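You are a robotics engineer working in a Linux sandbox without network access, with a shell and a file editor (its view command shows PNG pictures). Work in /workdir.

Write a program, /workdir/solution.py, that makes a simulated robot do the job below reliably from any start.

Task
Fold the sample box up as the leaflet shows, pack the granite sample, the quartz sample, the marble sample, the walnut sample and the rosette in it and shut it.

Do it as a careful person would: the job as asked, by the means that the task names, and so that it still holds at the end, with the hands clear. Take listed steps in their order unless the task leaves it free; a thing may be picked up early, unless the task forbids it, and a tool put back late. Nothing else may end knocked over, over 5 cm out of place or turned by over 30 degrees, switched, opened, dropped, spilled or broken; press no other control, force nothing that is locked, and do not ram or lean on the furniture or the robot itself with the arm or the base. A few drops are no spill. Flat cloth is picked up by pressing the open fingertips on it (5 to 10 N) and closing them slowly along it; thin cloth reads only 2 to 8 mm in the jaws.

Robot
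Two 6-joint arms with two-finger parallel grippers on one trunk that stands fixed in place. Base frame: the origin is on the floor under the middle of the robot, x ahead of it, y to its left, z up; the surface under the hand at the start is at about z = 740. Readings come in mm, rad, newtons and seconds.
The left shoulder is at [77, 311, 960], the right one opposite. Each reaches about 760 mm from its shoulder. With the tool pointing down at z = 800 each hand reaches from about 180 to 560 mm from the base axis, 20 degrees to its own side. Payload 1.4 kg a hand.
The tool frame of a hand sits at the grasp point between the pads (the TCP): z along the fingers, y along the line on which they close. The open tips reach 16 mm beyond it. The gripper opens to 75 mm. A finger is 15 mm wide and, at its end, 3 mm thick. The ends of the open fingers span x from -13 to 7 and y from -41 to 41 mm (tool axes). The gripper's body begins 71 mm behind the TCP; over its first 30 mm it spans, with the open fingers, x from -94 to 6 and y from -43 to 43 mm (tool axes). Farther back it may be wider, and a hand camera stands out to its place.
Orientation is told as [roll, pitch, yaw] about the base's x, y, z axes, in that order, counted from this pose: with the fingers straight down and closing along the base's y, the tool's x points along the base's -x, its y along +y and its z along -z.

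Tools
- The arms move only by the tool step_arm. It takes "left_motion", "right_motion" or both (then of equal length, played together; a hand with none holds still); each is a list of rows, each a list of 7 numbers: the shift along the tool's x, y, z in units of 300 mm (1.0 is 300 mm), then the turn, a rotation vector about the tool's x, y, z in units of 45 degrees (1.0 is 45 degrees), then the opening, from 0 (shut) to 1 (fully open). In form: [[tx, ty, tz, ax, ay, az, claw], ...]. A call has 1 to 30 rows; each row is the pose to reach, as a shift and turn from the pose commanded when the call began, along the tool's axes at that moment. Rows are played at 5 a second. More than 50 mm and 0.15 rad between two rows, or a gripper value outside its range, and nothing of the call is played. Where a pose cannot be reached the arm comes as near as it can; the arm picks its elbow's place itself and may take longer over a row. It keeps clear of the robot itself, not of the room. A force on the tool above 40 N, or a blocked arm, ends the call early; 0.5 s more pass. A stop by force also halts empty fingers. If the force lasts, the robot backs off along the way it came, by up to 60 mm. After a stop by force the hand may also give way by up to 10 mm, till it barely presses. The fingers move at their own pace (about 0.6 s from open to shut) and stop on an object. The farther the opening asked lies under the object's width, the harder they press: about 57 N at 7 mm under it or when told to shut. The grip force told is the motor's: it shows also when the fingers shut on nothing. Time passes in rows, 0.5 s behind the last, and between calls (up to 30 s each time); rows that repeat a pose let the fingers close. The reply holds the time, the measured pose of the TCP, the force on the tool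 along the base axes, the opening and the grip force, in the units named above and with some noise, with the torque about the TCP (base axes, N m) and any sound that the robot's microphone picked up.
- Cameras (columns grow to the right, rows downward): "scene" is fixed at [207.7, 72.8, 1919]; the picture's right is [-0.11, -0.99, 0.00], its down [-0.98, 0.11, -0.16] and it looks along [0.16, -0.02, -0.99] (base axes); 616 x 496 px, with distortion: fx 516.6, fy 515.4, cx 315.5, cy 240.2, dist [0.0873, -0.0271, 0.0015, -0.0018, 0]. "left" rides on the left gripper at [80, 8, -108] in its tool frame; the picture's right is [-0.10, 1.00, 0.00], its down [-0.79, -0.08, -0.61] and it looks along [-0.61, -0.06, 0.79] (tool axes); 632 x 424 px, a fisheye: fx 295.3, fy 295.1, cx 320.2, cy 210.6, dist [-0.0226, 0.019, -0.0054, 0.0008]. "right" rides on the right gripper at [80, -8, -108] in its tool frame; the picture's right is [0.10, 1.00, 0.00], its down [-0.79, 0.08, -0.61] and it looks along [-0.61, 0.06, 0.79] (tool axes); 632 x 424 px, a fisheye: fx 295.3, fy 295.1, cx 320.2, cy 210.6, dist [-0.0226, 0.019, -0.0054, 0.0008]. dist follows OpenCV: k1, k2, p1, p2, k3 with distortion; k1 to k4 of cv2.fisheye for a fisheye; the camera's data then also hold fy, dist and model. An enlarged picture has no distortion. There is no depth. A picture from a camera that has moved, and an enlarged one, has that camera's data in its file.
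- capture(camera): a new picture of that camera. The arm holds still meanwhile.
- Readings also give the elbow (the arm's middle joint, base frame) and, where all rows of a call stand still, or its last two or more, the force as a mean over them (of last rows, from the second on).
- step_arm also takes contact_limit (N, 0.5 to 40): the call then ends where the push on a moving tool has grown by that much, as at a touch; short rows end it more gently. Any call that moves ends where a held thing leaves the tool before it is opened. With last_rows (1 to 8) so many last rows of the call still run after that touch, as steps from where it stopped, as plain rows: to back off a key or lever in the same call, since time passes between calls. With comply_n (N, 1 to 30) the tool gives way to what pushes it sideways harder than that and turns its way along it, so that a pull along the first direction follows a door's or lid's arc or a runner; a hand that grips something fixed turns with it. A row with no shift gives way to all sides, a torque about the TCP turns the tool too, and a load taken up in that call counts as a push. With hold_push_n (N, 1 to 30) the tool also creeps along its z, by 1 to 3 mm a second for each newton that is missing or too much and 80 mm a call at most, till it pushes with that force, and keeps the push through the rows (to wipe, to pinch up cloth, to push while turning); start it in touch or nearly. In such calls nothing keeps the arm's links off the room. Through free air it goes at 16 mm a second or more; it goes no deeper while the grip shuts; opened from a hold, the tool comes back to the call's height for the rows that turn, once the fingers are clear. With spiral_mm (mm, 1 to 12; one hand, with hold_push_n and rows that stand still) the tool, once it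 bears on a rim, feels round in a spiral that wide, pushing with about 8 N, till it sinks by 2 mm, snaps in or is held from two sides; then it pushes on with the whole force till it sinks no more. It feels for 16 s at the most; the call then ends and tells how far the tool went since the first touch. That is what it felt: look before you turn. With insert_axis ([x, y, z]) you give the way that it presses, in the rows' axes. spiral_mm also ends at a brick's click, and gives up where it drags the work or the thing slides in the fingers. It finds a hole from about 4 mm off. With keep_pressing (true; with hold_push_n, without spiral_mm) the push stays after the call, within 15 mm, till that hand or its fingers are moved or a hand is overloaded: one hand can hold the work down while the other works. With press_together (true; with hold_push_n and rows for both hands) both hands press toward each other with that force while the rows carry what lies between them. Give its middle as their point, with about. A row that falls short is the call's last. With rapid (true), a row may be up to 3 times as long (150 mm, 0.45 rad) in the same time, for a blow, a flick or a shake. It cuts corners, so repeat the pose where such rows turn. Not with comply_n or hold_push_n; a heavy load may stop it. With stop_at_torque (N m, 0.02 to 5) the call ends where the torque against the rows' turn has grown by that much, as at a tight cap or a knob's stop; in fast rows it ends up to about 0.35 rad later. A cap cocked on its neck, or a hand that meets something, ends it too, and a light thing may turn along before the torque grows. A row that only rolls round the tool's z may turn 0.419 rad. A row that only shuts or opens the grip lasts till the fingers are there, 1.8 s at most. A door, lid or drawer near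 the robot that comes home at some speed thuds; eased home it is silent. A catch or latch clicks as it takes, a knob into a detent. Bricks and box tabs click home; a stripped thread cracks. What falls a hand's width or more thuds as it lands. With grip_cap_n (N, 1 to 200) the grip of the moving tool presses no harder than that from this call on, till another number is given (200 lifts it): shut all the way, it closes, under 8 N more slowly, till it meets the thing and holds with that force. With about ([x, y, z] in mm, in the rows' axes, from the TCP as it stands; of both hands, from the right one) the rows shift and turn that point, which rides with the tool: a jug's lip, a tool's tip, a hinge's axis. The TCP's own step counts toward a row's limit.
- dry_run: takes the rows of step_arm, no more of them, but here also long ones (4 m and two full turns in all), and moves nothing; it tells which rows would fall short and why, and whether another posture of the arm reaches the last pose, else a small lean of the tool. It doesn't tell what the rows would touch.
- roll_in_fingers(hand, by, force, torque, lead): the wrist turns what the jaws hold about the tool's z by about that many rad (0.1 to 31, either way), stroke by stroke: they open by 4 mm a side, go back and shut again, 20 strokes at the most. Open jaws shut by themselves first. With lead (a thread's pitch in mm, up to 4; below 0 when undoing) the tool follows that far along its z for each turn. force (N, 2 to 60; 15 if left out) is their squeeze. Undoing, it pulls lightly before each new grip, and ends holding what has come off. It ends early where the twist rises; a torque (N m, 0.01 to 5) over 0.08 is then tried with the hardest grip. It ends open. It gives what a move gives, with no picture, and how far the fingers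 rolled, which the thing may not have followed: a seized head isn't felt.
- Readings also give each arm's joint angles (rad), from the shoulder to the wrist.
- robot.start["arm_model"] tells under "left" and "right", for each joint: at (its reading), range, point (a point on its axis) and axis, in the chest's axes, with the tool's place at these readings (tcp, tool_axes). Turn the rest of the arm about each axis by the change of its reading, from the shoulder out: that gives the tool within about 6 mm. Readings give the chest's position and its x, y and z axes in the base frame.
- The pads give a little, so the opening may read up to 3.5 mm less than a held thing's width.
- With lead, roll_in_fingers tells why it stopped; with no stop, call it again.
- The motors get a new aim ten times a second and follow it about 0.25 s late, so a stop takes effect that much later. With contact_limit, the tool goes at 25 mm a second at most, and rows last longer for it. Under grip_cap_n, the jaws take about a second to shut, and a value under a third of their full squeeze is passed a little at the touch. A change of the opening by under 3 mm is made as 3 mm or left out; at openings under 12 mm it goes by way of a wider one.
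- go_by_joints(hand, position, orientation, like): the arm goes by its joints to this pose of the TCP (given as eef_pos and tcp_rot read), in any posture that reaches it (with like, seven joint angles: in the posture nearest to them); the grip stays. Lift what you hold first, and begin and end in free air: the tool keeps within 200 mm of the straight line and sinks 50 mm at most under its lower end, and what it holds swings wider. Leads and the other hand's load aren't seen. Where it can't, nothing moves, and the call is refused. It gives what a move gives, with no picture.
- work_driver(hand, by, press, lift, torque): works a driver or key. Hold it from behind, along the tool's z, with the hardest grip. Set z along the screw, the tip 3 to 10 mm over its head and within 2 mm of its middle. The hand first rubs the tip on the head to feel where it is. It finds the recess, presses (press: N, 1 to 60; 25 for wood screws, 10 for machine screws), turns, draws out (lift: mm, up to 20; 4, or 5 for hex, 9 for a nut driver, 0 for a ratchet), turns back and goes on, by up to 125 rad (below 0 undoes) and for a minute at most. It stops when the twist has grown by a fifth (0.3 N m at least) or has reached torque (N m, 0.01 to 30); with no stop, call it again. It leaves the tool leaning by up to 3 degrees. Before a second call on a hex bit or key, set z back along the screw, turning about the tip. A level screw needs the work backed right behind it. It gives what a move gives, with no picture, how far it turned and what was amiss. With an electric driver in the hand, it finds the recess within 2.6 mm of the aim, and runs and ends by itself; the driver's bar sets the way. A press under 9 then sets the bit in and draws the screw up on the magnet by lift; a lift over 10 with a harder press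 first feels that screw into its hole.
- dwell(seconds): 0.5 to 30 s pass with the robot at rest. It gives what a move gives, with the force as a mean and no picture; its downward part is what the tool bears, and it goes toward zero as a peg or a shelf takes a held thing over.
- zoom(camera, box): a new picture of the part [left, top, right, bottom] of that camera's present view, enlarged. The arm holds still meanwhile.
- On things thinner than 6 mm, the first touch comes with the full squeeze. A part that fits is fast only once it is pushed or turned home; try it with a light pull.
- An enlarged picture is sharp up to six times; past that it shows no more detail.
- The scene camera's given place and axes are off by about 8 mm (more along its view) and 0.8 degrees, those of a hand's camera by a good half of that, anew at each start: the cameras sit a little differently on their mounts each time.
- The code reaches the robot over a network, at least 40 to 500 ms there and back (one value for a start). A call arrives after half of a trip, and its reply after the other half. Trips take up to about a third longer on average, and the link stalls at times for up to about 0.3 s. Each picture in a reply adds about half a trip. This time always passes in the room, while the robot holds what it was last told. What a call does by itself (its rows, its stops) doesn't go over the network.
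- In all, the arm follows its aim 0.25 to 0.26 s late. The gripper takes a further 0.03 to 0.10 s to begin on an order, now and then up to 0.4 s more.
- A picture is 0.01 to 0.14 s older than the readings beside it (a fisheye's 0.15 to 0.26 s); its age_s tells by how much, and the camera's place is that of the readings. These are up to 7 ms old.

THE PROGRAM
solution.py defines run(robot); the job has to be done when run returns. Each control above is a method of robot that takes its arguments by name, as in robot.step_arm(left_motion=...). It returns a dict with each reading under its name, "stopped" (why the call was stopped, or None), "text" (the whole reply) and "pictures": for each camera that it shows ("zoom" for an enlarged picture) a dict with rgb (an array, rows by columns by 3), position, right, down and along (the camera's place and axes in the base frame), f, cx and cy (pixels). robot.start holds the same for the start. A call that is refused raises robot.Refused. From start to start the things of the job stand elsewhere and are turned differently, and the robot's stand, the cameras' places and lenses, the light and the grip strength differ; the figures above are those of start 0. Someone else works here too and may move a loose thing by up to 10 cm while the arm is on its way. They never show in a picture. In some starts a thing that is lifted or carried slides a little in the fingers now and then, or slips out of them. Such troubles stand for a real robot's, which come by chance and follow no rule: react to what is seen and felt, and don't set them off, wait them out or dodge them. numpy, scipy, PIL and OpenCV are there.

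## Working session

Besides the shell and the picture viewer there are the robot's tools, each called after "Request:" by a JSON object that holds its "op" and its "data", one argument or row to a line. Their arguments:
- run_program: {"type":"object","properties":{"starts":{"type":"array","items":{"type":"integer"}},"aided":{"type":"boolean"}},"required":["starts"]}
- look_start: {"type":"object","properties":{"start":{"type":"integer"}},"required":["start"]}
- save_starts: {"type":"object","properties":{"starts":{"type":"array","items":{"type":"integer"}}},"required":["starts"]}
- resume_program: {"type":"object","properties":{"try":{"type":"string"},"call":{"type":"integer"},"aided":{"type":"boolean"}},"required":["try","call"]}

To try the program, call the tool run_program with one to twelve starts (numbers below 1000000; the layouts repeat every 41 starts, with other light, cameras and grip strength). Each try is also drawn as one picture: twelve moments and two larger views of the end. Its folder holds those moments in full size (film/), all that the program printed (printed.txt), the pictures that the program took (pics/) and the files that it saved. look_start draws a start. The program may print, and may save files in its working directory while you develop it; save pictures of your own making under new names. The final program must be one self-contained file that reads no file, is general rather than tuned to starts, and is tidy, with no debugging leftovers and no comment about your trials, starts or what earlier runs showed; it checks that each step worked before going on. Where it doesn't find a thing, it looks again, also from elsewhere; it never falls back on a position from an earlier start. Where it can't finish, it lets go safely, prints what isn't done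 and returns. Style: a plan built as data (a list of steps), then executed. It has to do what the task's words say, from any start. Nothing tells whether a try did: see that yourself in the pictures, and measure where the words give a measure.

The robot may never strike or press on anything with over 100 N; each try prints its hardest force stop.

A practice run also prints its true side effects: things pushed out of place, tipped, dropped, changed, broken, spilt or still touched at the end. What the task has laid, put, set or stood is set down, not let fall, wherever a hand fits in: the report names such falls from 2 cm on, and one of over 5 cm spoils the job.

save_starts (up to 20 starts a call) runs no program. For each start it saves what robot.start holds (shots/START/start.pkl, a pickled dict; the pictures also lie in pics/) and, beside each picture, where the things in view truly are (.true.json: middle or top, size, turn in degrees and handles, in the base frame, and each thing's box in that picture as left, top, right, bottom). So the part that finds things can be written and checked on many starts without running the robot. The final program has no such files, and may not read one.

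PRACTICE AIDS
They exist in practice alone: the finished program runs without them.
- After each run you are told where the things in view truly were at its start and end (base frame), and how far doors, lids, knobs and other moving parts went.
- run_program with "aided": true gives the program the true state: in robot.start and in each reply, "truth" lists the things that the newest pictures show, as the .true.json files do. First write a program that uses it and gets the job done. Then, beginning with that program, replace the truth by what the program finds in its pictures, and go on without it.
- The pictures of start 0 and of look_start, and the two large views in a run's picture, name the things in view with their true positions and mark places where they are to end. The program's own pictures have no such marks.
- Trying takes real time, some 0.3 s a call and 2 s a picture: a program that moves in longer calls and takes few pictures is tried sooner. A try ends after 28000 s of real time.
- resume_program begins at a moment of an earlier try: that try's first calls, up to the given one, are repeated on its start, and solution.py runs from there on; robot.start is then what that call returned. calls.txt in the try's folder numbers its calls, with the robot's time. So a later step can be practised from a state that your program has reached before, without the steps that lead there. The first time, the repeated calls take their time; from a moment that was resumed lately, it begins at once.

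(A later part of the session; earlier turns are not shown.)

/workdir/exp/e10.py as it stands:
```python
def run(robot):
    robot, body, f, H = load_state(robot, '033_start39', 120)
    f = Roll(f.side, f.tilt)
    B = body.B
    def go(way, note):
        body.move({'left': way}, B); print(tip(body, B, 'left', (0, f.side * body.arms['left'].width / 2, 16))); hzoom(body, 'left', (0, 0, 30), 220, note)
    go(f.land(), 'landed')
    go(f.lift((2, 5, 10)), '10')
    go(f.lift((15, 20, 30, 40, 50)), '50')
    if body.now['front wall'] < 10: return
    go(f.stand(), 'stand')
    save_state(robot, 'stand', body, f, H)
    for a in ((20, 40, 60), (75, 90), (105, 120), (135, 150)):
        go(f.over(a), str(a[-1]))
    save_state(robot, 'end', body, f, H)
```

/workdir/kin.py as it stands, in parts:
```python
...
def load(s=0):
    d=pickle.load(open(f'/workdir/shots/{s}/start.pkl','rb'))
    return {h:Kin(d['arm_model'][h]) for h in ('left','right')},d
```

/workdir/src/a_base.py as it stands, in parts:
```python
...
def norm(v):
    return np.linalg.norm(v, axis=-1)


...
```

```bash
cd /workdir && grep -n "HAND_BALLS" -B3 -A45 old/src2/e_strokes.py | sed -n 1,90p; cat exp/e24.py exp/e27.py exp/e26.py; cat tmp/lib.py mk.sh show.py; ls tmp state; ls runs | tail -5
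```

```text
139-
140-# -------------------------------------------------------------- clearance
141-
142:HAND_BALLS = np.array([(-44, 0, -100, 62), (-44, 0, -166, 50), (80, 0, -108, 32), (35, 0, -112, 28), (-62, 0, -55, 38),
143-                       (-15, 0, -35, 26)], float)
144:BALL_RADII = np.r_[HAND_BALLS[:, 3], 45, 42, 42, 42]
145-CHEST = vec(-60, -410, 845), vec(172, 410, 918)
146-
147-
148-def balls(hand, pose):
149-    """The middles of balls that cover the hand and the forearm, and the joints' room."""
150-    q = joints_for(hand, pose)
151-    points = arm_points(hand, q)
152-    forearm = points[..., 2:3, :] + vec(0, 0.3, 0.6, 0.9)[:, None] * (points[..., 1:2, :] - points[..., 2:3, :])
153:    return np.concatenate([pose.spread(HAND_BALLS[:, :3]), forearm], -2), joint_room(q)
154-
155-
156-def outside(points, low, high):
157-    return norm(np.maximum(np.maximum(low - points, points - high), 0))
158-
159-
160-def apart(a, b):
161-    """The gap between two arms' balls."""
162-    return (norm(a[..., :, None, :] - b[..., None, :, :]) - BALL_RADII[:, None] - BALL_RADII).min((-1, -2))
163-
164-
165-class Raise:
166-    """Pinches the standing inner wall and lifts the front wall by it; in the frame of the front wall's crease."""
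167-
168-    TOP, DEPTH = 75.0, 22.0
169-
170-    def __init__(self, side, tilt, rest=72.0, most=105.0):
171-        self.side, self.tilt, self.rest, self.most = side, tilt, rest, most
172-
173-    def at(self, angle, gap=0.0, out=0.0, lift=0.0, **how):
174-        slope = min(self.rest + angle, np.interp(angle, (0, self.TOP), (self.rest + 15, self.most)))
175-        place = vec(0, 0, CARD / 2) + ry(-angle) @ vec(57.9, 0, 0) + ry(-slope) @ vec(49.1 - self.DEPTH + out, 0, 0)
176-        return To(tool(place, across(90 - slope, self.side, self.tilt)), gap, [(ry(-angle) @ UP * lift, TIP)], **how)
177-
178-    def fork(self):
179-        return [self.at(0, 36, 55), self.at(0, 36, speed=100), self.at(0, 3, rows=3)]
180-
181-    def lift(self):
182-        return [self.at(0)] + [self.at(a, lift=2.5, speed=100) for a in np.linspace(0, self.TOP, 9)[1:]] + [self.at(self.TOP, lift=2.5, rows=10)]
183-
184-    def leave(self):
185-        return [self.at(60), self.at(42), self.at(42, 40, rows=3), self.at(42, 40, 45)]
186-
187-    def keys(self):
188-        return self.fork()[:2] + [self.at(35), self.at(self.TOP)] + self.leave()[-1:]
189-
190-
191-class Roll:
192-    """One finger stands the front wall up and backs it; the other then rolls the inner wall down over the ears."""
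193-
194-    def __init__(self, side, tilt, rest=40.0, lean=42.0, along=0.0):
195-        self.side, self.tilt, self.rest, self.lean, self.along = side, tilt, rest, lean, along
196-
197-    def at(self, y, z, lean=None, gap=OPEN, back=(0, 0), lead=(0, 0), squeeze=0.0, speed=80, **how):
198-        """The backing pad's tip is at (y, z); `back` and `lead` are the two fingers' forces."""
def run(robot):
    for k in range(6):
        r = robot.dwell(seconds=2)
        print([l for l in r['text'].split('\n') if not l.startswith(('left_', 'right_', 'chest '))], list(r.keys())[-5:], r['right_wrist_force'])
        r = robot.zoom(camera='left', box=[200, 130, 440, 300]); print(truth_line(r), r['text'][-300:] if k == 0 else '')
    for k in range(3):
        R = Rotation.from_euler("xyz", r["right_tcp_rot"]).as_matrix() @ TOOL_DOWN
        d = R.T @ vec(0, 0, -15) / 300
        r = robot.step_arm(right_motion=[[*d, 0, 0, 0, 0]] * 8)
        print([l for l in r['text'].split('\n') if not l.startswith(('left_', 'right_', 'chest '))], r['right_wrist_force'])
        r = robot.zoom(camera='left', box=[200, 130, 440, 300]); print(truth_line(r))
def run(robot):
    robot, body = load_state(robot, '049_start39', 289)
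    park(body)
    carry2(body, on_table(345., -70., 175), ('right side', 'left side'))
    name = 'left lid wing'
    if flip(body, name, 42.9, alongs=(-20, 0, 20)):
        bend(body, name, 42.9, alongs=(-20, 0, 20), holds=(4,))
    save_state(robot, name, body)
    carry2(body, on_table(380., -80., 195), ('right side', 'left side'))
    for side in ('right', 'left'):
        twist2(body, side, 'back', ('front wall',))
    save_state(robot, 'ears', body)
    B = body.B
    h, (s, t), b = choose([(abs(t) / 3, 'right', B, Heave(s, t).keys(), (s, t)) for s in (1, -1) for t in (-15, 0, 15)])
    H = hold(body, 'left', [(x, -30) for x in (-40, 0, 40)], -90, np.r_[b, balls(h, Pose.stack([B @ Stand(0, 0, 90, 30, 5).at(90, 35).pose]))[0]])
    free = lambda: body.move({'left': H.leave()}, B)
    f = Heave(s, t, body.now['lid flap'])
    travel(body, h, B @ f.fork()[0].pose, 36)
    log_look(body, h, 'hover')
    body.move({h: f.fork() + f.lift()}, B)
    print(tip(body, B, h)); hzoom(body, h, w=250, note='lifted'); log_look(body, 'left')
    body.move({h: f.leave()}, B)
    log_look(body, h, 'heaved'); log_look(body, 'left')
    save_state(robot, 'heaved', body)
    other = balls('left', Pose.stack([body.arms['left'].goal]))[0]
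    _, k, _ = choose([(l / 3, h, B, Stand(c, l, 90, body.now['back wall'], body.now['lid']).keys(), (c, l, 90)) for c in (0, 180, -45, -135) for l in (0, 15)], other)
    f = Stand(*k, body.now['back wall'], body.now['lid'])
    travel(body, h, B @ f.land()[0].pose, 0, 950)
    body.move({h: f.land() + f.push()}, B)
    print(tip(body, B, h)); log_look(body, h, 'stood'); log_look(body, 'left')
    body.move({h: f.leave()}, B)
    log_look(body, h, 'stands'); log_look(body, 'left')
    free()
    save_state(robot, 'stands', body)
def run(robot):
    robot, body = load_state(robot, '049_start39', 289)
    carry2(body, on_table(345., -70., 175), ('front wall', 'right side', 'left side'))
    name = 'left lid wing'
    if flip(body, name, 42.9, alongs=(-20, 0, 20)):
        bend(body, name, 42.9, alongs=(-20, 0, 20), holds=(4,))
    save_state(robot, name, body)
    carry2(body, on_table(380., -80., 195), ('front wall', 'right side', 'left side'))
    for side in ('right', 'left'):
        twist2(body, side, 'back', ('front wall',))
    save_state(robot, 'ears', body)
    B = body.B
    h, (s, t), b = choose([(abs(t) / 3, 'right', B, Heave(s, t).keys(), (s, t)) for s in (1, -1) for t in (-15, 0, 15)])
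    free = grab(body, ('front wall',), ('left',), b)
    f = Heave(s, t, body.now['lid flap'])
    travel(body, h, B @ f.fork()[0].pose, 36)
    log_look(body, h, 'hover')
    body.move({h: f.fork() + f.lift()}, B)
    print(tip(body, B, h)); hzoom(body, h, w=250, note='lifted'); log_look(body, 'left')
    body.move({h: f.leave()}, B)
    log_look(body, h, 'heaved'); log_look(body, 'left')
    save_state(robot, 'heaved', body)
    other = balls('left', Pose.stack([body.arms['left'].goal]))[0]
    _, k, _ = choose([(l / 3, h, B, Stand(c, l, 90, body.now['back wall'], body.now['lid']).keys(), (c, l, 90)) for c in (0, 180, -45, -135) for l in (0, 15)], other)
    f = Stand(*k, body.now['back wall'], body.now['lid'])
    travel(body, h, B @ f.land()[0].pose, 0, 950)
    body.move({h: f.land() + f.push()}, B)
    print(tip(body, B, h)); log_look(body, h, 'stood'); log_look(body, 'left')
    body.move({h: f.leave()}, B)
    log_look(body, h, 'stands'); log_look(body, 'left')
    free()
    save_state(robot, 'stands', body)
import glob
exec(''.join(open(f).read() for f in sorted(glob.glob('/workdir/src/[a-z]_*.py'))))
np.set_printoptions(precision=1, suppress=True, linewidth=220)
def room(hand, boxes, frame, keys):
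    K = frame @ Pose.stack([k.pose for k in keys])
    P = Pose(boxes.p[..., None, :], boxes.R[..., None, :, :]) @ K
    b, j = balls(hand, P)
    return np.minimum(j * 2, (outside(b, *CHEST) - BALL_RADII).min(-1)).min(-1)
#!/bin/bash
cd /workdir; cat src/[a-z]_*.py src/dev.py "$1" > solution.py; python3 -c "import solution"
import sys,glob,os
from montage import *
run=glob.glob(f'runs/{sys.argv[1]}*')[0]; cols=int(sys.argv[2]); scale=float(sys.argv[3])
allp=sorted(glob.glob(f'{run}/pics/*.png'))
calls=[l.split()[0] for l in open(f'{run}/calls.txt') if l.split()[-1] in ('capture','zoom')]
name=dict(zip(allp[::-1],calls[::-1])); by={c:f for f,c in name.items()}
a=sys.argv[4:]
if a and a[0].isdigit(): fs=[by[n] for n in a]
elif a and a[0][0]=='-': fs=allp[int(a[0]):]
elif a: fs=sorted(glob.glob(f'{run}/'+a[0]))
else: fs=[f for f in allp if not os.path.basename(f).startswith('000')]
ims=[]
for f in fs:
    im=cv2.resize(np.array(Image.open(f).convert('RGB')),None,fx=scale,fy=scale,interpolation=cv2.INTER_AREA)
    cv2.putText(im,name.get(f,os.path.basename(f)[:-4]),(3,16),0,0.55,(255,0,0),2); ims.append(im)
Image.fromarray(mont(ims,cols)).save('tmp/a.png'); print(len(ims))
state:
s420.pkl

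tmp:
a.png
l1.py
lib.py
m0.png
m18.png
m27.png
m36.png
m9.png
o.py
r1.py
t1.py
t2.py
049_start39
050_start39
051_start39
052_start39
053_start39
```

View /workdir/start0/pics/000_scene.png

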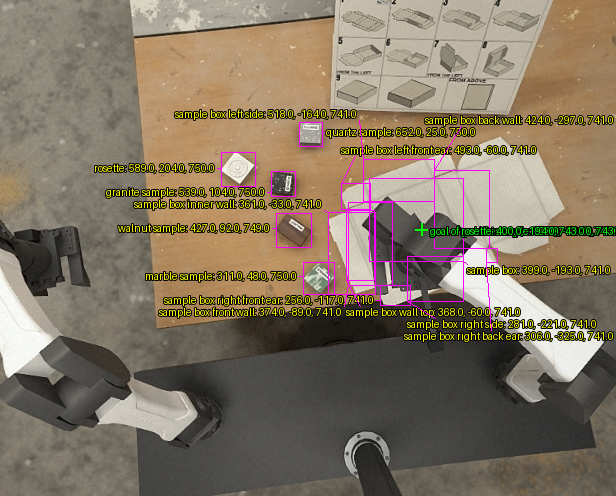

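```bash
cd /workdir && for f in e13 e16 e17 e18 e19 e22 e23 e25; do echo "#### $f"; cat exp/$f.py; done | cut -c1-260; grep -n "def run" -A30 exp/e10.py | cut -c1-200
```

```text
#### e13
def arc(f, a, r, push=3.0, lift=2.5, depth=0.0):
    o, t = vec(-cos(a), sin(a)), vec(sin(a), cos(a))
    p = vec(-81.6, 1.5) + r * o - 1.0 * t + depth * vec(sin(f.lean), -cos(f.lean))
    return f.at(p[0], max(p[1], 1.5), back=lift * t - push * o)
def run(robot):
    robot, body = load_state(robot, '036_start39', 141)
    h, (s, t), b = choose([(abs(t) / 3, 'left', body.B, Roll(s, t).keys(), (s, t)) for s in (1, -1) for t in (-15, 0, 15)])
    f = Roll(s, t)
    H = hold(body, 'right', [(0, 35)], 90, other=b)
    log_look(body, 'right', 'holding'); print(tip(body, body.B, 'right'))
    B = body.B
    travel(body, h, B @ f.land()[0].pose.shifted(30 * UP), 75)
    body.move({h: f.land()[:3] + [arc(f, 0, 59.5, 3, 0)]}, B, grip_cap_n=200)
    P = lambda: print(tip(body, B, h, (0, s * body.arms[h].width / 2, 16)))
    P(); hzoom(body, h, (0, s * 37, 16), 60)
    save_state(robot, 'landed', body)
    for way in ([(8, 59.5), (16, 59.5)], [(24, 59), (32, 59)], [(40, 58, 1), (48, 57, 1)], [(56, 55, 1), (64, 52, 1)], [(72, 48, 1, 3), (80, 45, 1, 3)], [(90, 43, 0, 4)]):
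        body.move({h: [arc(f, *w) for w in way]}, B)
        P(); hzoom(body, h, w=200, note=str(way))
        save_state(robot, '', body)
#### e16
def right_side(body, h, name, other, press=0):
    rest = body.now[name]
    _, (a, s, t), _ = choose([(abs(t) / 3 + abs(a) / 30, h, body.B @ PANELS[name].frame(a), [Bend(51.3, s, t, rest, 10).at(x) for x in (rest, 93)], (a, s, t)) for a in (-45, 0, 45) for s in (1, -1) for t in (-15, 0, 15, 30)], other)
    f = Bend(51.3, s, t, rest, 10); F = body.B @ PANELS[name].frame(a)
    travel(body, h, F @ f.fork()[0].pose, 34, 850)
    body.move({h: [f.at(rest, 26, (3, 0, 30)), f.at(rest, 26, (0, 0, 0), speed=80), f.at(80, rows=3), f.at(80, -3), f.at(95, -3, press=press, rows=4), To(rows=3)]}, F, grip_cap_n=200)
    return f, F
def run(robot):
    robot, body = load_state(robot, '039_start39', 166)
    h, s, t = 'left', 1, 0
    B = body.B; arm = body.arms[h]
    P = lambda: print(tip(body, B, h, (0, s * body.arms[h].width / 2, 16)))
    f = Roll(s, t, 50, lean=65)
    body.move({h: [f.at(-84, 44, 65, 60, back=(4, 0), rows=2), f.at(-84, 44, 65, 23, back=(4, 0), rows=4), f.at(-84, 44, 65, 23, back=(6, -3), lead=(0, -10), rows=4)]}, B)
    P(); hzoom(body, h, w=200, note='beak')
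    other = balls(h, Pose.stack([arm.goal]))[0]
    r = body.arms['right']
    body.move({'right': [To(r.goal, loads=[]), To(r.goal.shifted(80 * UP))]})
    P(); hzoom(body, h, w=200, note='alone')
    save_state(robot, 'alone', body)
    g, F = right_side(body, 'right', 'left side', other)
    log_look(body, 'right', 'A pinched')
    body.move({'right': [g.at(90, 30, rows=3), g.at(90, 30, (0, 0, 40))]}, F)
    log_look(body, 'right', 'A free')
    save_state(robot, 'A', body)
    g, F = right_side(body, 'right', 'right side', other, 12)
    log_look(body, 'right', 'B pinched')
    P(); hzoom(body, h, w=200, note='B')
    save_state(robot, 'B', body)
#### e17
def right_side(body, h, name, other, press=0, alongs=(-45, 0, 45)):
    rest = body.now[name]
    _, (a, s, t), _ = choose([(abs(t) / 3 + abs(a) / 30, h, body.B @ PANELS[name].frame(a), [Bend(51.3, s, t, rest, 10).at(x) for x in (rest, 93)], (a, s, t)) for a in alongs for s in (1, -1) for t in (-15, 0, 15, 30)], other)
    f = Bend(51.3, s, t, rest, 10); F = body.B @ PANELS[name].frame(a)
    travel(body, h, F @ f.fork()[0].pose, 34, 850)
    log_look(body, h, 'hover')
    for way in ([f.at(rest, 26, (3, 0, 30)), f.at(rest, 26, (0, 0, 0), speed=80)], [f.at(80, rows=3), f.at(80, -3)], [f.at(95, -3, press=press, rows=4), To(rows=3)]):
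        body.move({h: way}, F, grip_cap_n=200); print('   ', tip(body, F, h))
    return f, F
def run(robot):
    robot, body = load_state(robot, '040_start39', 170)
    h, s, t = 'left', 1, 0
    B = body.B; arm = body.arms[h]
    P = lambda: print(tip(body, B, h, (0, s * body.arms[h].width / 2, 16)))
    f = Roll(s, t, 50, lean=65)
    other = balls(h, Pose.stack([arm.goal]))[0]
    body.move({h: [f.at(-84, 44, 65, 23, back=(7, -5), lead=(0, -18), rows=4)]}, B); P()
    g, F = right_side(body, 'right', 'left side', other)
    body.move({h: [f.at(-84, 44, 65, 23, back=(12, -8), lead=(0, -20), rows=4)]}, B); P()
    log_look(body, 'right', 'A pinched')
    body.move({'right': [g.at(90, 30, rows=3), g.at(90, 30, (0, 0, 40))]}, F)
    log_look(body, 'right', 'A free')
    P(); hzoom(body, h, w=200, note='A')
    save_state(robot, 'A', body)
    g, F = right_side(body, 'right', 'right side', other, 8)
    log_look(body, 'right', 'B pinched')
    P(); hzoom(body, h, w=200, note='B')
    save_state(robot, 'B', body)
#### e18
def right_side(body, h, name, other, press=0, alongs=(-45, 0, 45)):
    rest = body.now[name]
    _, (a, s, t), _ = choose([(abs(t) / 3 + abs(a) / 30, h, body.B @ PANELS[name].frame(a), [Bend(51.3, s, t, rest, 10).at(x) for x in (rest, 93)], (a, s, t)) for a in alongs for s in (1, -1) for t in (-15, 0, 15, 30)], other)
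    f = Bend(51.3, s, t, rest, 10); F = body.B @ PANELS[name].frame(a)
    travel(body, h, F @ f.at(rest, 30, (14, 0, 35)).pose, 38, 850)
    for way in ([f.at(rest, 30, (12, 0, 0), speed=80)], [f.at(80, rows=3), f.at(80, -3), f.at(95, -3, press=press, rows=4), To(rows=3)]):
        body.move({h: way}, F, grip_cap_n=200); print('   ', tip(body, F, h))
    return f, F
def run(robot):
    robot, body = load_state(robot, '040_start39', 170)
    h, s, t = 'left', 1, 0
    B = body.B; arm = body.arms[h]
    P = lambda: print(tip(body, B, h, (0, s * body.arms[h].width / 2, 16)))
    f = Roll(s, t, 50, lean=65)
    other = balls(h, Pose.stack([arm.goal]))[0]
    body.move({h: [f.at(-84, 44, 65, 23, back=(7, -5), lead=(0, -15), rows=4)]}, B); P()
    g, F = right_side(body, 'right', 'left side', other)
    body.move({h: [f.at(-84, 44, 65, 23, back=(13, -8), lead=(0, -17), rows=4)]}, B); P()
    log_look(body, 'right', 'A pinched')
    body.move({'right': [g.at(90, 40, (20, 0, 0), rows=3), g.at(90, 40, (20, 0, 40))]}, F)
    log_look(body, 'right', 'A free')
    g, F = right_side(body, 'right', 'right side', other, 8)
    log_look(body, 'right', 'B pinched')
    P(); hzoom(body, h, w=200, note='B')
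    save_state(robot, 'B', body)
    for lean, gap, back, lead in ((48, 32, (12, -8), (0, -8)), (32, 33, (12, -8), (0, -6)), (18, 25, (10, -8), (0, -4)), (8, 16, (8, -8), (0, -4)), (0, 9, (4, -8), (0, -6)), (-4, 5, (0, -6), (0, -8))):
        body.move({h: [f.at(-83, 34, lean, gap, back=back, lead=lead, rows=4)]}, B, grip_cap_n=200)
        P(); hzoom(body, h, w=200, note='%d' % lean)
        save_state(robot, '', body)
#### e19
def run(robot):
    robot, body = load_state(robot, '042_start39', 195)
    h, s, t = 'left', 1, 0
    B = body.B; arm = body.arms[h]
    P = lambda: print(tip(body, B, h, (0, s * body.arms[h].width / 2, 16)))
    f = Roll(s, t, 50, lean=65)
    for lean, gap, down, cap in ((0, 0, 12, 200), (-8, 0, 22, 40), (-16, 0, 24, 41), (-24, 0, 26, 40), (0, 0, 32, 15)):
        w = f.at(-83, 34, lean, 9, back=(0, -down / 2), lead=(0, -down / 2), rows=4); w.gap = gap
        body.move({h: [w, To(rows=3)]}, B, grip_cap_n=cap)
        P(); hzoom(body, h, w=120, note='%d' % lean)
        save_state(robot, '', body)
    body.move({h: [To(gap=30, loads=[], rows=3)]}, grip_cap_n=200)
    P(); hzoom(body, h, w=120, note='open')
#### e22
def run(robot):
    robot, body = load_state(robot, '045_start39', 203)
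    h, s, t = 'left', 1, 0
    B = body.B; arm = body.arms[h]; r = body.arms['right']
    P = lambda: print(tip(body, B, h, (0, -s * body.arms[h].width / 2, 16)), '|', tip(body, B, 'right'))
    f = Roll(s, t, 50, lean=65)
    def press(x, cam, lean, toward, height, n=0, **how):
        R = upright(cam, lean, toward); c = vec(0, -4.5 * np.sign(R[2, 1]), 7)
        return To(tool(vec(x, -74, 57 + height), R, c), 0, [(n * vec(0, 0.25, -1), c)], **how)
    k = (40, -20, 58, 72)
    body.move({'right': [press(*k, -2, 12, rows=3), To(rows=2)]}, B)
    body.move({h: [f.at(-72 - 34, 16, 0, 34, lead=(-7, 0), rows=4), To(rows=2)]}, B)
    P(); hzoom(body, h, w=150, note='pushing')
    for n in (20, 28, 34):
        body.move({'right': [press(*k, -3, n, rows=3), To(rows=3)]}, B)
        P(); hzoom(body, h, w=150, note='%d' % n)
        print(body.robot.last['text'][-200:])
    body.wait(10)
    P(); hzoom(body, 'right', w=150, note='held')
    save_state(robot, '', body)
    body.move({'right': [press(*k, 0), press(*k, 25)]}, B)
    P(); hzoom(body, h, w=120, note='unpressed')
    body.move({h: [f.at(-72 - 20, 16, 0, 60, rows=4), To(rows=2)]}, B)
    P(); hzoom(body, h, w=120, note='open')
#### e23
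def run(robot):
    robot, body = load_state(robot, '046_start39', 210) if False else load_state(robot, '046_start39', 214)
    h, s, t = 'left', 1, 0
    B = body.B; arm = body.arms[h]; r = body.arms['right']
    P = lambda: print(tip(body, B, h, (0, -s * body.arms[h].width / 2, 16)), '|', tip(body, B, 'right'))
    f = Roll(s, t, 50, lean=65)
    for k in range(3):
        body.wait(4); P(); hzoom(body, h, w=120, note='wait')
    body.move({'right': [To(r.goal.shifted(130 * UP))]})
    P(); hzoom(body, h, w=120, note='unpressed')
    body.move({h: [f.at(-72 - 20, 16, 0, 60, rows=4), To(rows=2)]}, B)
    P(); hzoom(body, h, w=120, note='open')
    body.wait(20)
    P(); hzoom(body, h, w=120, note='open')
    snap(body)
    save_state(robot, '', body)
#### e25
def run(robot):
    robot, body = load_state(robot, '047_start39', 227)
    for a in body.arms.values(): a.aim_at_reading()
    body.move({h: [To(a.goal.shifted(90 * UP), loads=[])] for h, a in body.arms.items()})
    park(body); snap(body, size=600, at=(0, 80, 0))
    for name, w, al in (('right lid wing', 42.9, (-20, 0, 20)), ('left lid wing', 42.9, (-20, 0, 20)), ('lid flap', 44.3, (-30, 0, 30))):
        body.now.setdefault(name, 0)
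        if flip(body, name, w, alongs=al):
            bend(body, name, w, alongs=al, holds=(4,))
        save_state(robot, name, body)
    park(body); snap(body, size=600, at=(0, 80, 0))
    save_state(robot, 'winged', body)
1:def run(robot):
2-    robot, body, f, H = load_state(robot, '033_start39', 120)
3-    f = Roll(f.side, f.tilt)
4-    B = body.B
5-    def go(way, note):
6-        body.move({'left': way}, B); print(tip(body, B, 'left', (0, f.side * body.arms['left'].width / 2, 16))); hzoom(body, 'left', (0, 0, 30), 220, note)
7-    go(f.land(), 'landed')
8-    go(f.lift((2, 5, 10)), '10')
9-    go(f.lift((15, 20, 30, 40, 50)), '50')
10-    if body.now['front wall'] < 10: return
11-    go(f.stand(), 'stand')
12-    save_state(robot, 'stand', body, f, H)
13-    for a in ((20, 40, 60), (75, 90), (105, 120), (135, 150)):
14-        go(f.over(a), str(a[-1]))
15-    save_state(robot, 'end', body, f, H)
```

```bash
cd /workdir && python3 - <<'E'
import json,glob
t=json.load(open(glob.glob('shots/39/pics/*scene.true.json')[0]))
t=t if isinstance(t,list) else t.get('things',t)
for x in t[:40]:
    if not x['name'].startswith('sample box ') or 'lid' in x['name'][-4:]: print(x)
E
ls shots/39/pics; ls runs | head -60 | tr '\n' ' '; du -sh runs
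```

```text
{'name': 'sample box', 'centre': [420.0, -113.0, 741.0], 'size': [193.0, 163.0, 3.0], 'yaw': -165.0, 'tilt': 0, 'foot_top_z': [740.0, 743.0], 'box': [301, 242, 427, 336]}
{'name': 'granite sample', 'centre': [377.0, 186.0, 750.0], 'size': [50.0, 50.0, 20.0], 'yaw': 70.0, 'tilt': 0, 'foot_top_z': [740.0, 760.0], 'box': [295, 180, 320, 201]}
{'name': 'quartz sample', 'centre': [477.0, 130.0, 750.0], 'size': [50.0, 50.0, 20.0], 'yaw': -102.0, 'tilt': 0, 'foot_top_z': [740.0, 760.0], 'box': [344, 188, 367, 209]}
{'name': 'marble sample', 'centre': [259.0, 308.0, 750.0], 'size': [50.0, 50.0, 20.0], 'yaw': 135.0, 'tilt': 0, 'foot_top_z': [740.0, 760.0], 'box': [235, 154, 263, 178]}
{'name': 'walnut sample', 'centre': [607.0, 226.0, 749.0], 'size': [70.0, 45.0, 19.0], 'yaw': -94.0, 'tilt': 0, 'foot_top_z': [740.0, 759.0], 'box': [382, 151, 408, 176]}
{'name': 'rosette', 'centre': [506.0, 245.0, 750.0], 'size': [56.0, 56.0, 20.0], 'yaw': -142.0, 'tilt': 0, 'foot_top_z': [740.0, 759.0], 'box': [337, 153, 369, 179]}
000_left.json
000_left.png
000_left.true.json
000_right.json
000_right.png
000_right.true.json
000_scene.json
000_scene.png
000_scene.true.json
004_start0 005_start4 006_start0 007_start32 007_start39 008_start39 009_start39 010_start39 011_start39 012_start39 013_start39 014_start39 015_start39 016_start39 017_start39 018_start39 019_start39 020_start39 021_start39 022_start39 023_start39 024_start39 025_start39 026_start39 027_start39 028_start39 029_start39 030_start39 031_start39 032_start39 033_start39 034_start39 035_start39 036_start39 037_start39 038_start39 039_start39 040_start39 041_start39 042_start39 043_start39 044_start39 045_start39 046_start39 047_start39 048_start39 049_start39 050_start39 051_start39 052_start39 053_start39 812M	runs
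```

```bash
cd /workdir && cat > tmp/lay.py <<'E'
import json,glob,numpy as np
def things(s):
    out={}
    for f in glob.glob(f'/workdir/shots/{s}/pics/*.true.json'):
        t=json.load(open(f)); t=t if isinstance(t,list) else t.get('things',t)
        for x in t: out[x['name']]=x
    return out
NAMES=['granite sample','quartz sample','marble sample','walnut sample','rosette']
if __name__=='__main__':
  for s in range(41):
    T=things(s); b=T['sample box']; o=[]
    for n in NAMES:
        if n not in T: o.append(n[:3]+' ?'); continue
        c=np.array(T[n]['centre'][:2]); d=c-(60,300); r=np.linalg.norm(d); az=np.degrees(np.arctan2(d[1],d[0]))
        off=(T[n]['yaw']-az+45)%90-45 if n[0]!='w' else (T[n]['yaw']-az+90)%180-90
        if r>520: o.append('%s(%d,%d) r%d o%d'%(n[:3],*c,r,off))
    print(s,b['centre'][:2],b['yaw']%360,' '.join(o))
E
python3 tmp/lay.py
```

```text
0 [399.0, -193.0] 193.0 qua(652,25) r652 o14 ros(589,204) r537 o-32
1 [479.0, -241.0] 166.0 mar(589,171) r544 o32 wal(569,89) r551 o25
2 [510.0, -197.0] 176.0 qua(525,65) r521 o24
3 [317.0, -68.0] 171.0 
4 [408.0, -228.0] 213.0 mar(527,26) r541 o-29 ros(636,149) r595 o9
5 [390.0, -84.0] 201.0 
6 [432.0, -182.0] 155.0 gra(696,92) r669 o7 qua(636,-21) r659 o38
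7 [407.0, -121.0] 157.0 gra(675,168) r629 o-26 ros(589,259) r530 o-30
8 [458.0, -267.0] 34.0 gra(680,74) r659 o34 qua(584,332) r524 o-1 ros(664,215) r609 o-33
9 [357.0, -31.0] 205.0 
10 [458.0, -196.0] 189.0 mar(716,65) r696 o-13 ros(623,212) r569 o27
11 [461.0, -12.0] 206.0 mar(672,187) r622 o5 ros(628,321) r568 o20
12 [370.0, -249.0] 164.0 qua(569,26) r578 o8
13 [484.0, -233.0] 170.0 qua(566,75) r553 o-42 ros(669,82) r646 o24
14 [462.0, -242.0] 195.0 qua(669,110) r637 o26 ros(574,154) r534 o8
15 [429.0, -228.0] 191.0 
16 [364.0, -126.0] 155.0 mar(588,98) r565 o-1
17 [512.0, -198.0] 165.0 gra(662,128) r626 o28 mar(531,42) r537 o43 ros(561,147) r523 o23
18 [499.0, -53.0] 179.0 qua(679,190) r628 o-16
19 [347.0, -330.0] 153.0 
20 [286.0, -107.0] 172.0 
21 [507.0, -126.0] 174.0 mar(624,165) r579 o34
22 [447.0, -230.0] 170.0 mar(582,33) r586 o-40
23 [466.0, -281.0] 180.0 gra(635,12) r643 o12
24 [391.0, -143.0] 163.0 gra(554,65) r547 o19 wal(589,206) r537 o-88
25 [511.0, -135.0] 159.0 gra(610,139) r573 o-32 ros(626,302) r566 o-5
26 [293.0, 23.0] 171.0 ros(577,145) r539 o38
27 [441.0, -173.0] 188.0 wal(619,23) r623 o12 ros(671,133) r633 o23
28 [414.0, -168.0] 191.0 mar(575,130) r542 o17
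29 [287.0, -222.0] 155.0 
30 [451.0, -232.0] 186.0 qua(592,104) r566 o42
31 [432.0, -218.0] 176.0 qua(605,35) r606 o-32
32 [471.0, -106.0] 185.0 mar(615,224) r560 o-18
33 [523.0, 12.0] 146.0 mar(726,218) r671 o-28 ros(603,382) r549 o25
34 [402.0, -234.0] 202.0 ros(581,183) r533 o24
35 [461.0, -154.0] 206.0 qua(684,137) r644 o10 mar(566,125) r535 o34 wal(584,305) r524 o71
36 [445.0, -253.0] 174.0 mar(586,80) r570 o24 ros(568,-20) r600 o39
37 [414.0, -230.0] 151.0 ros(562,110) r536 o-43
38 [499.0, -128.0] 170.0 qua(629,127) r594 o-36
39 [420.0, -113.0] 195.0 wal(607,226) r551 o-86
40 [369.0, -94.0] 189.0 
```

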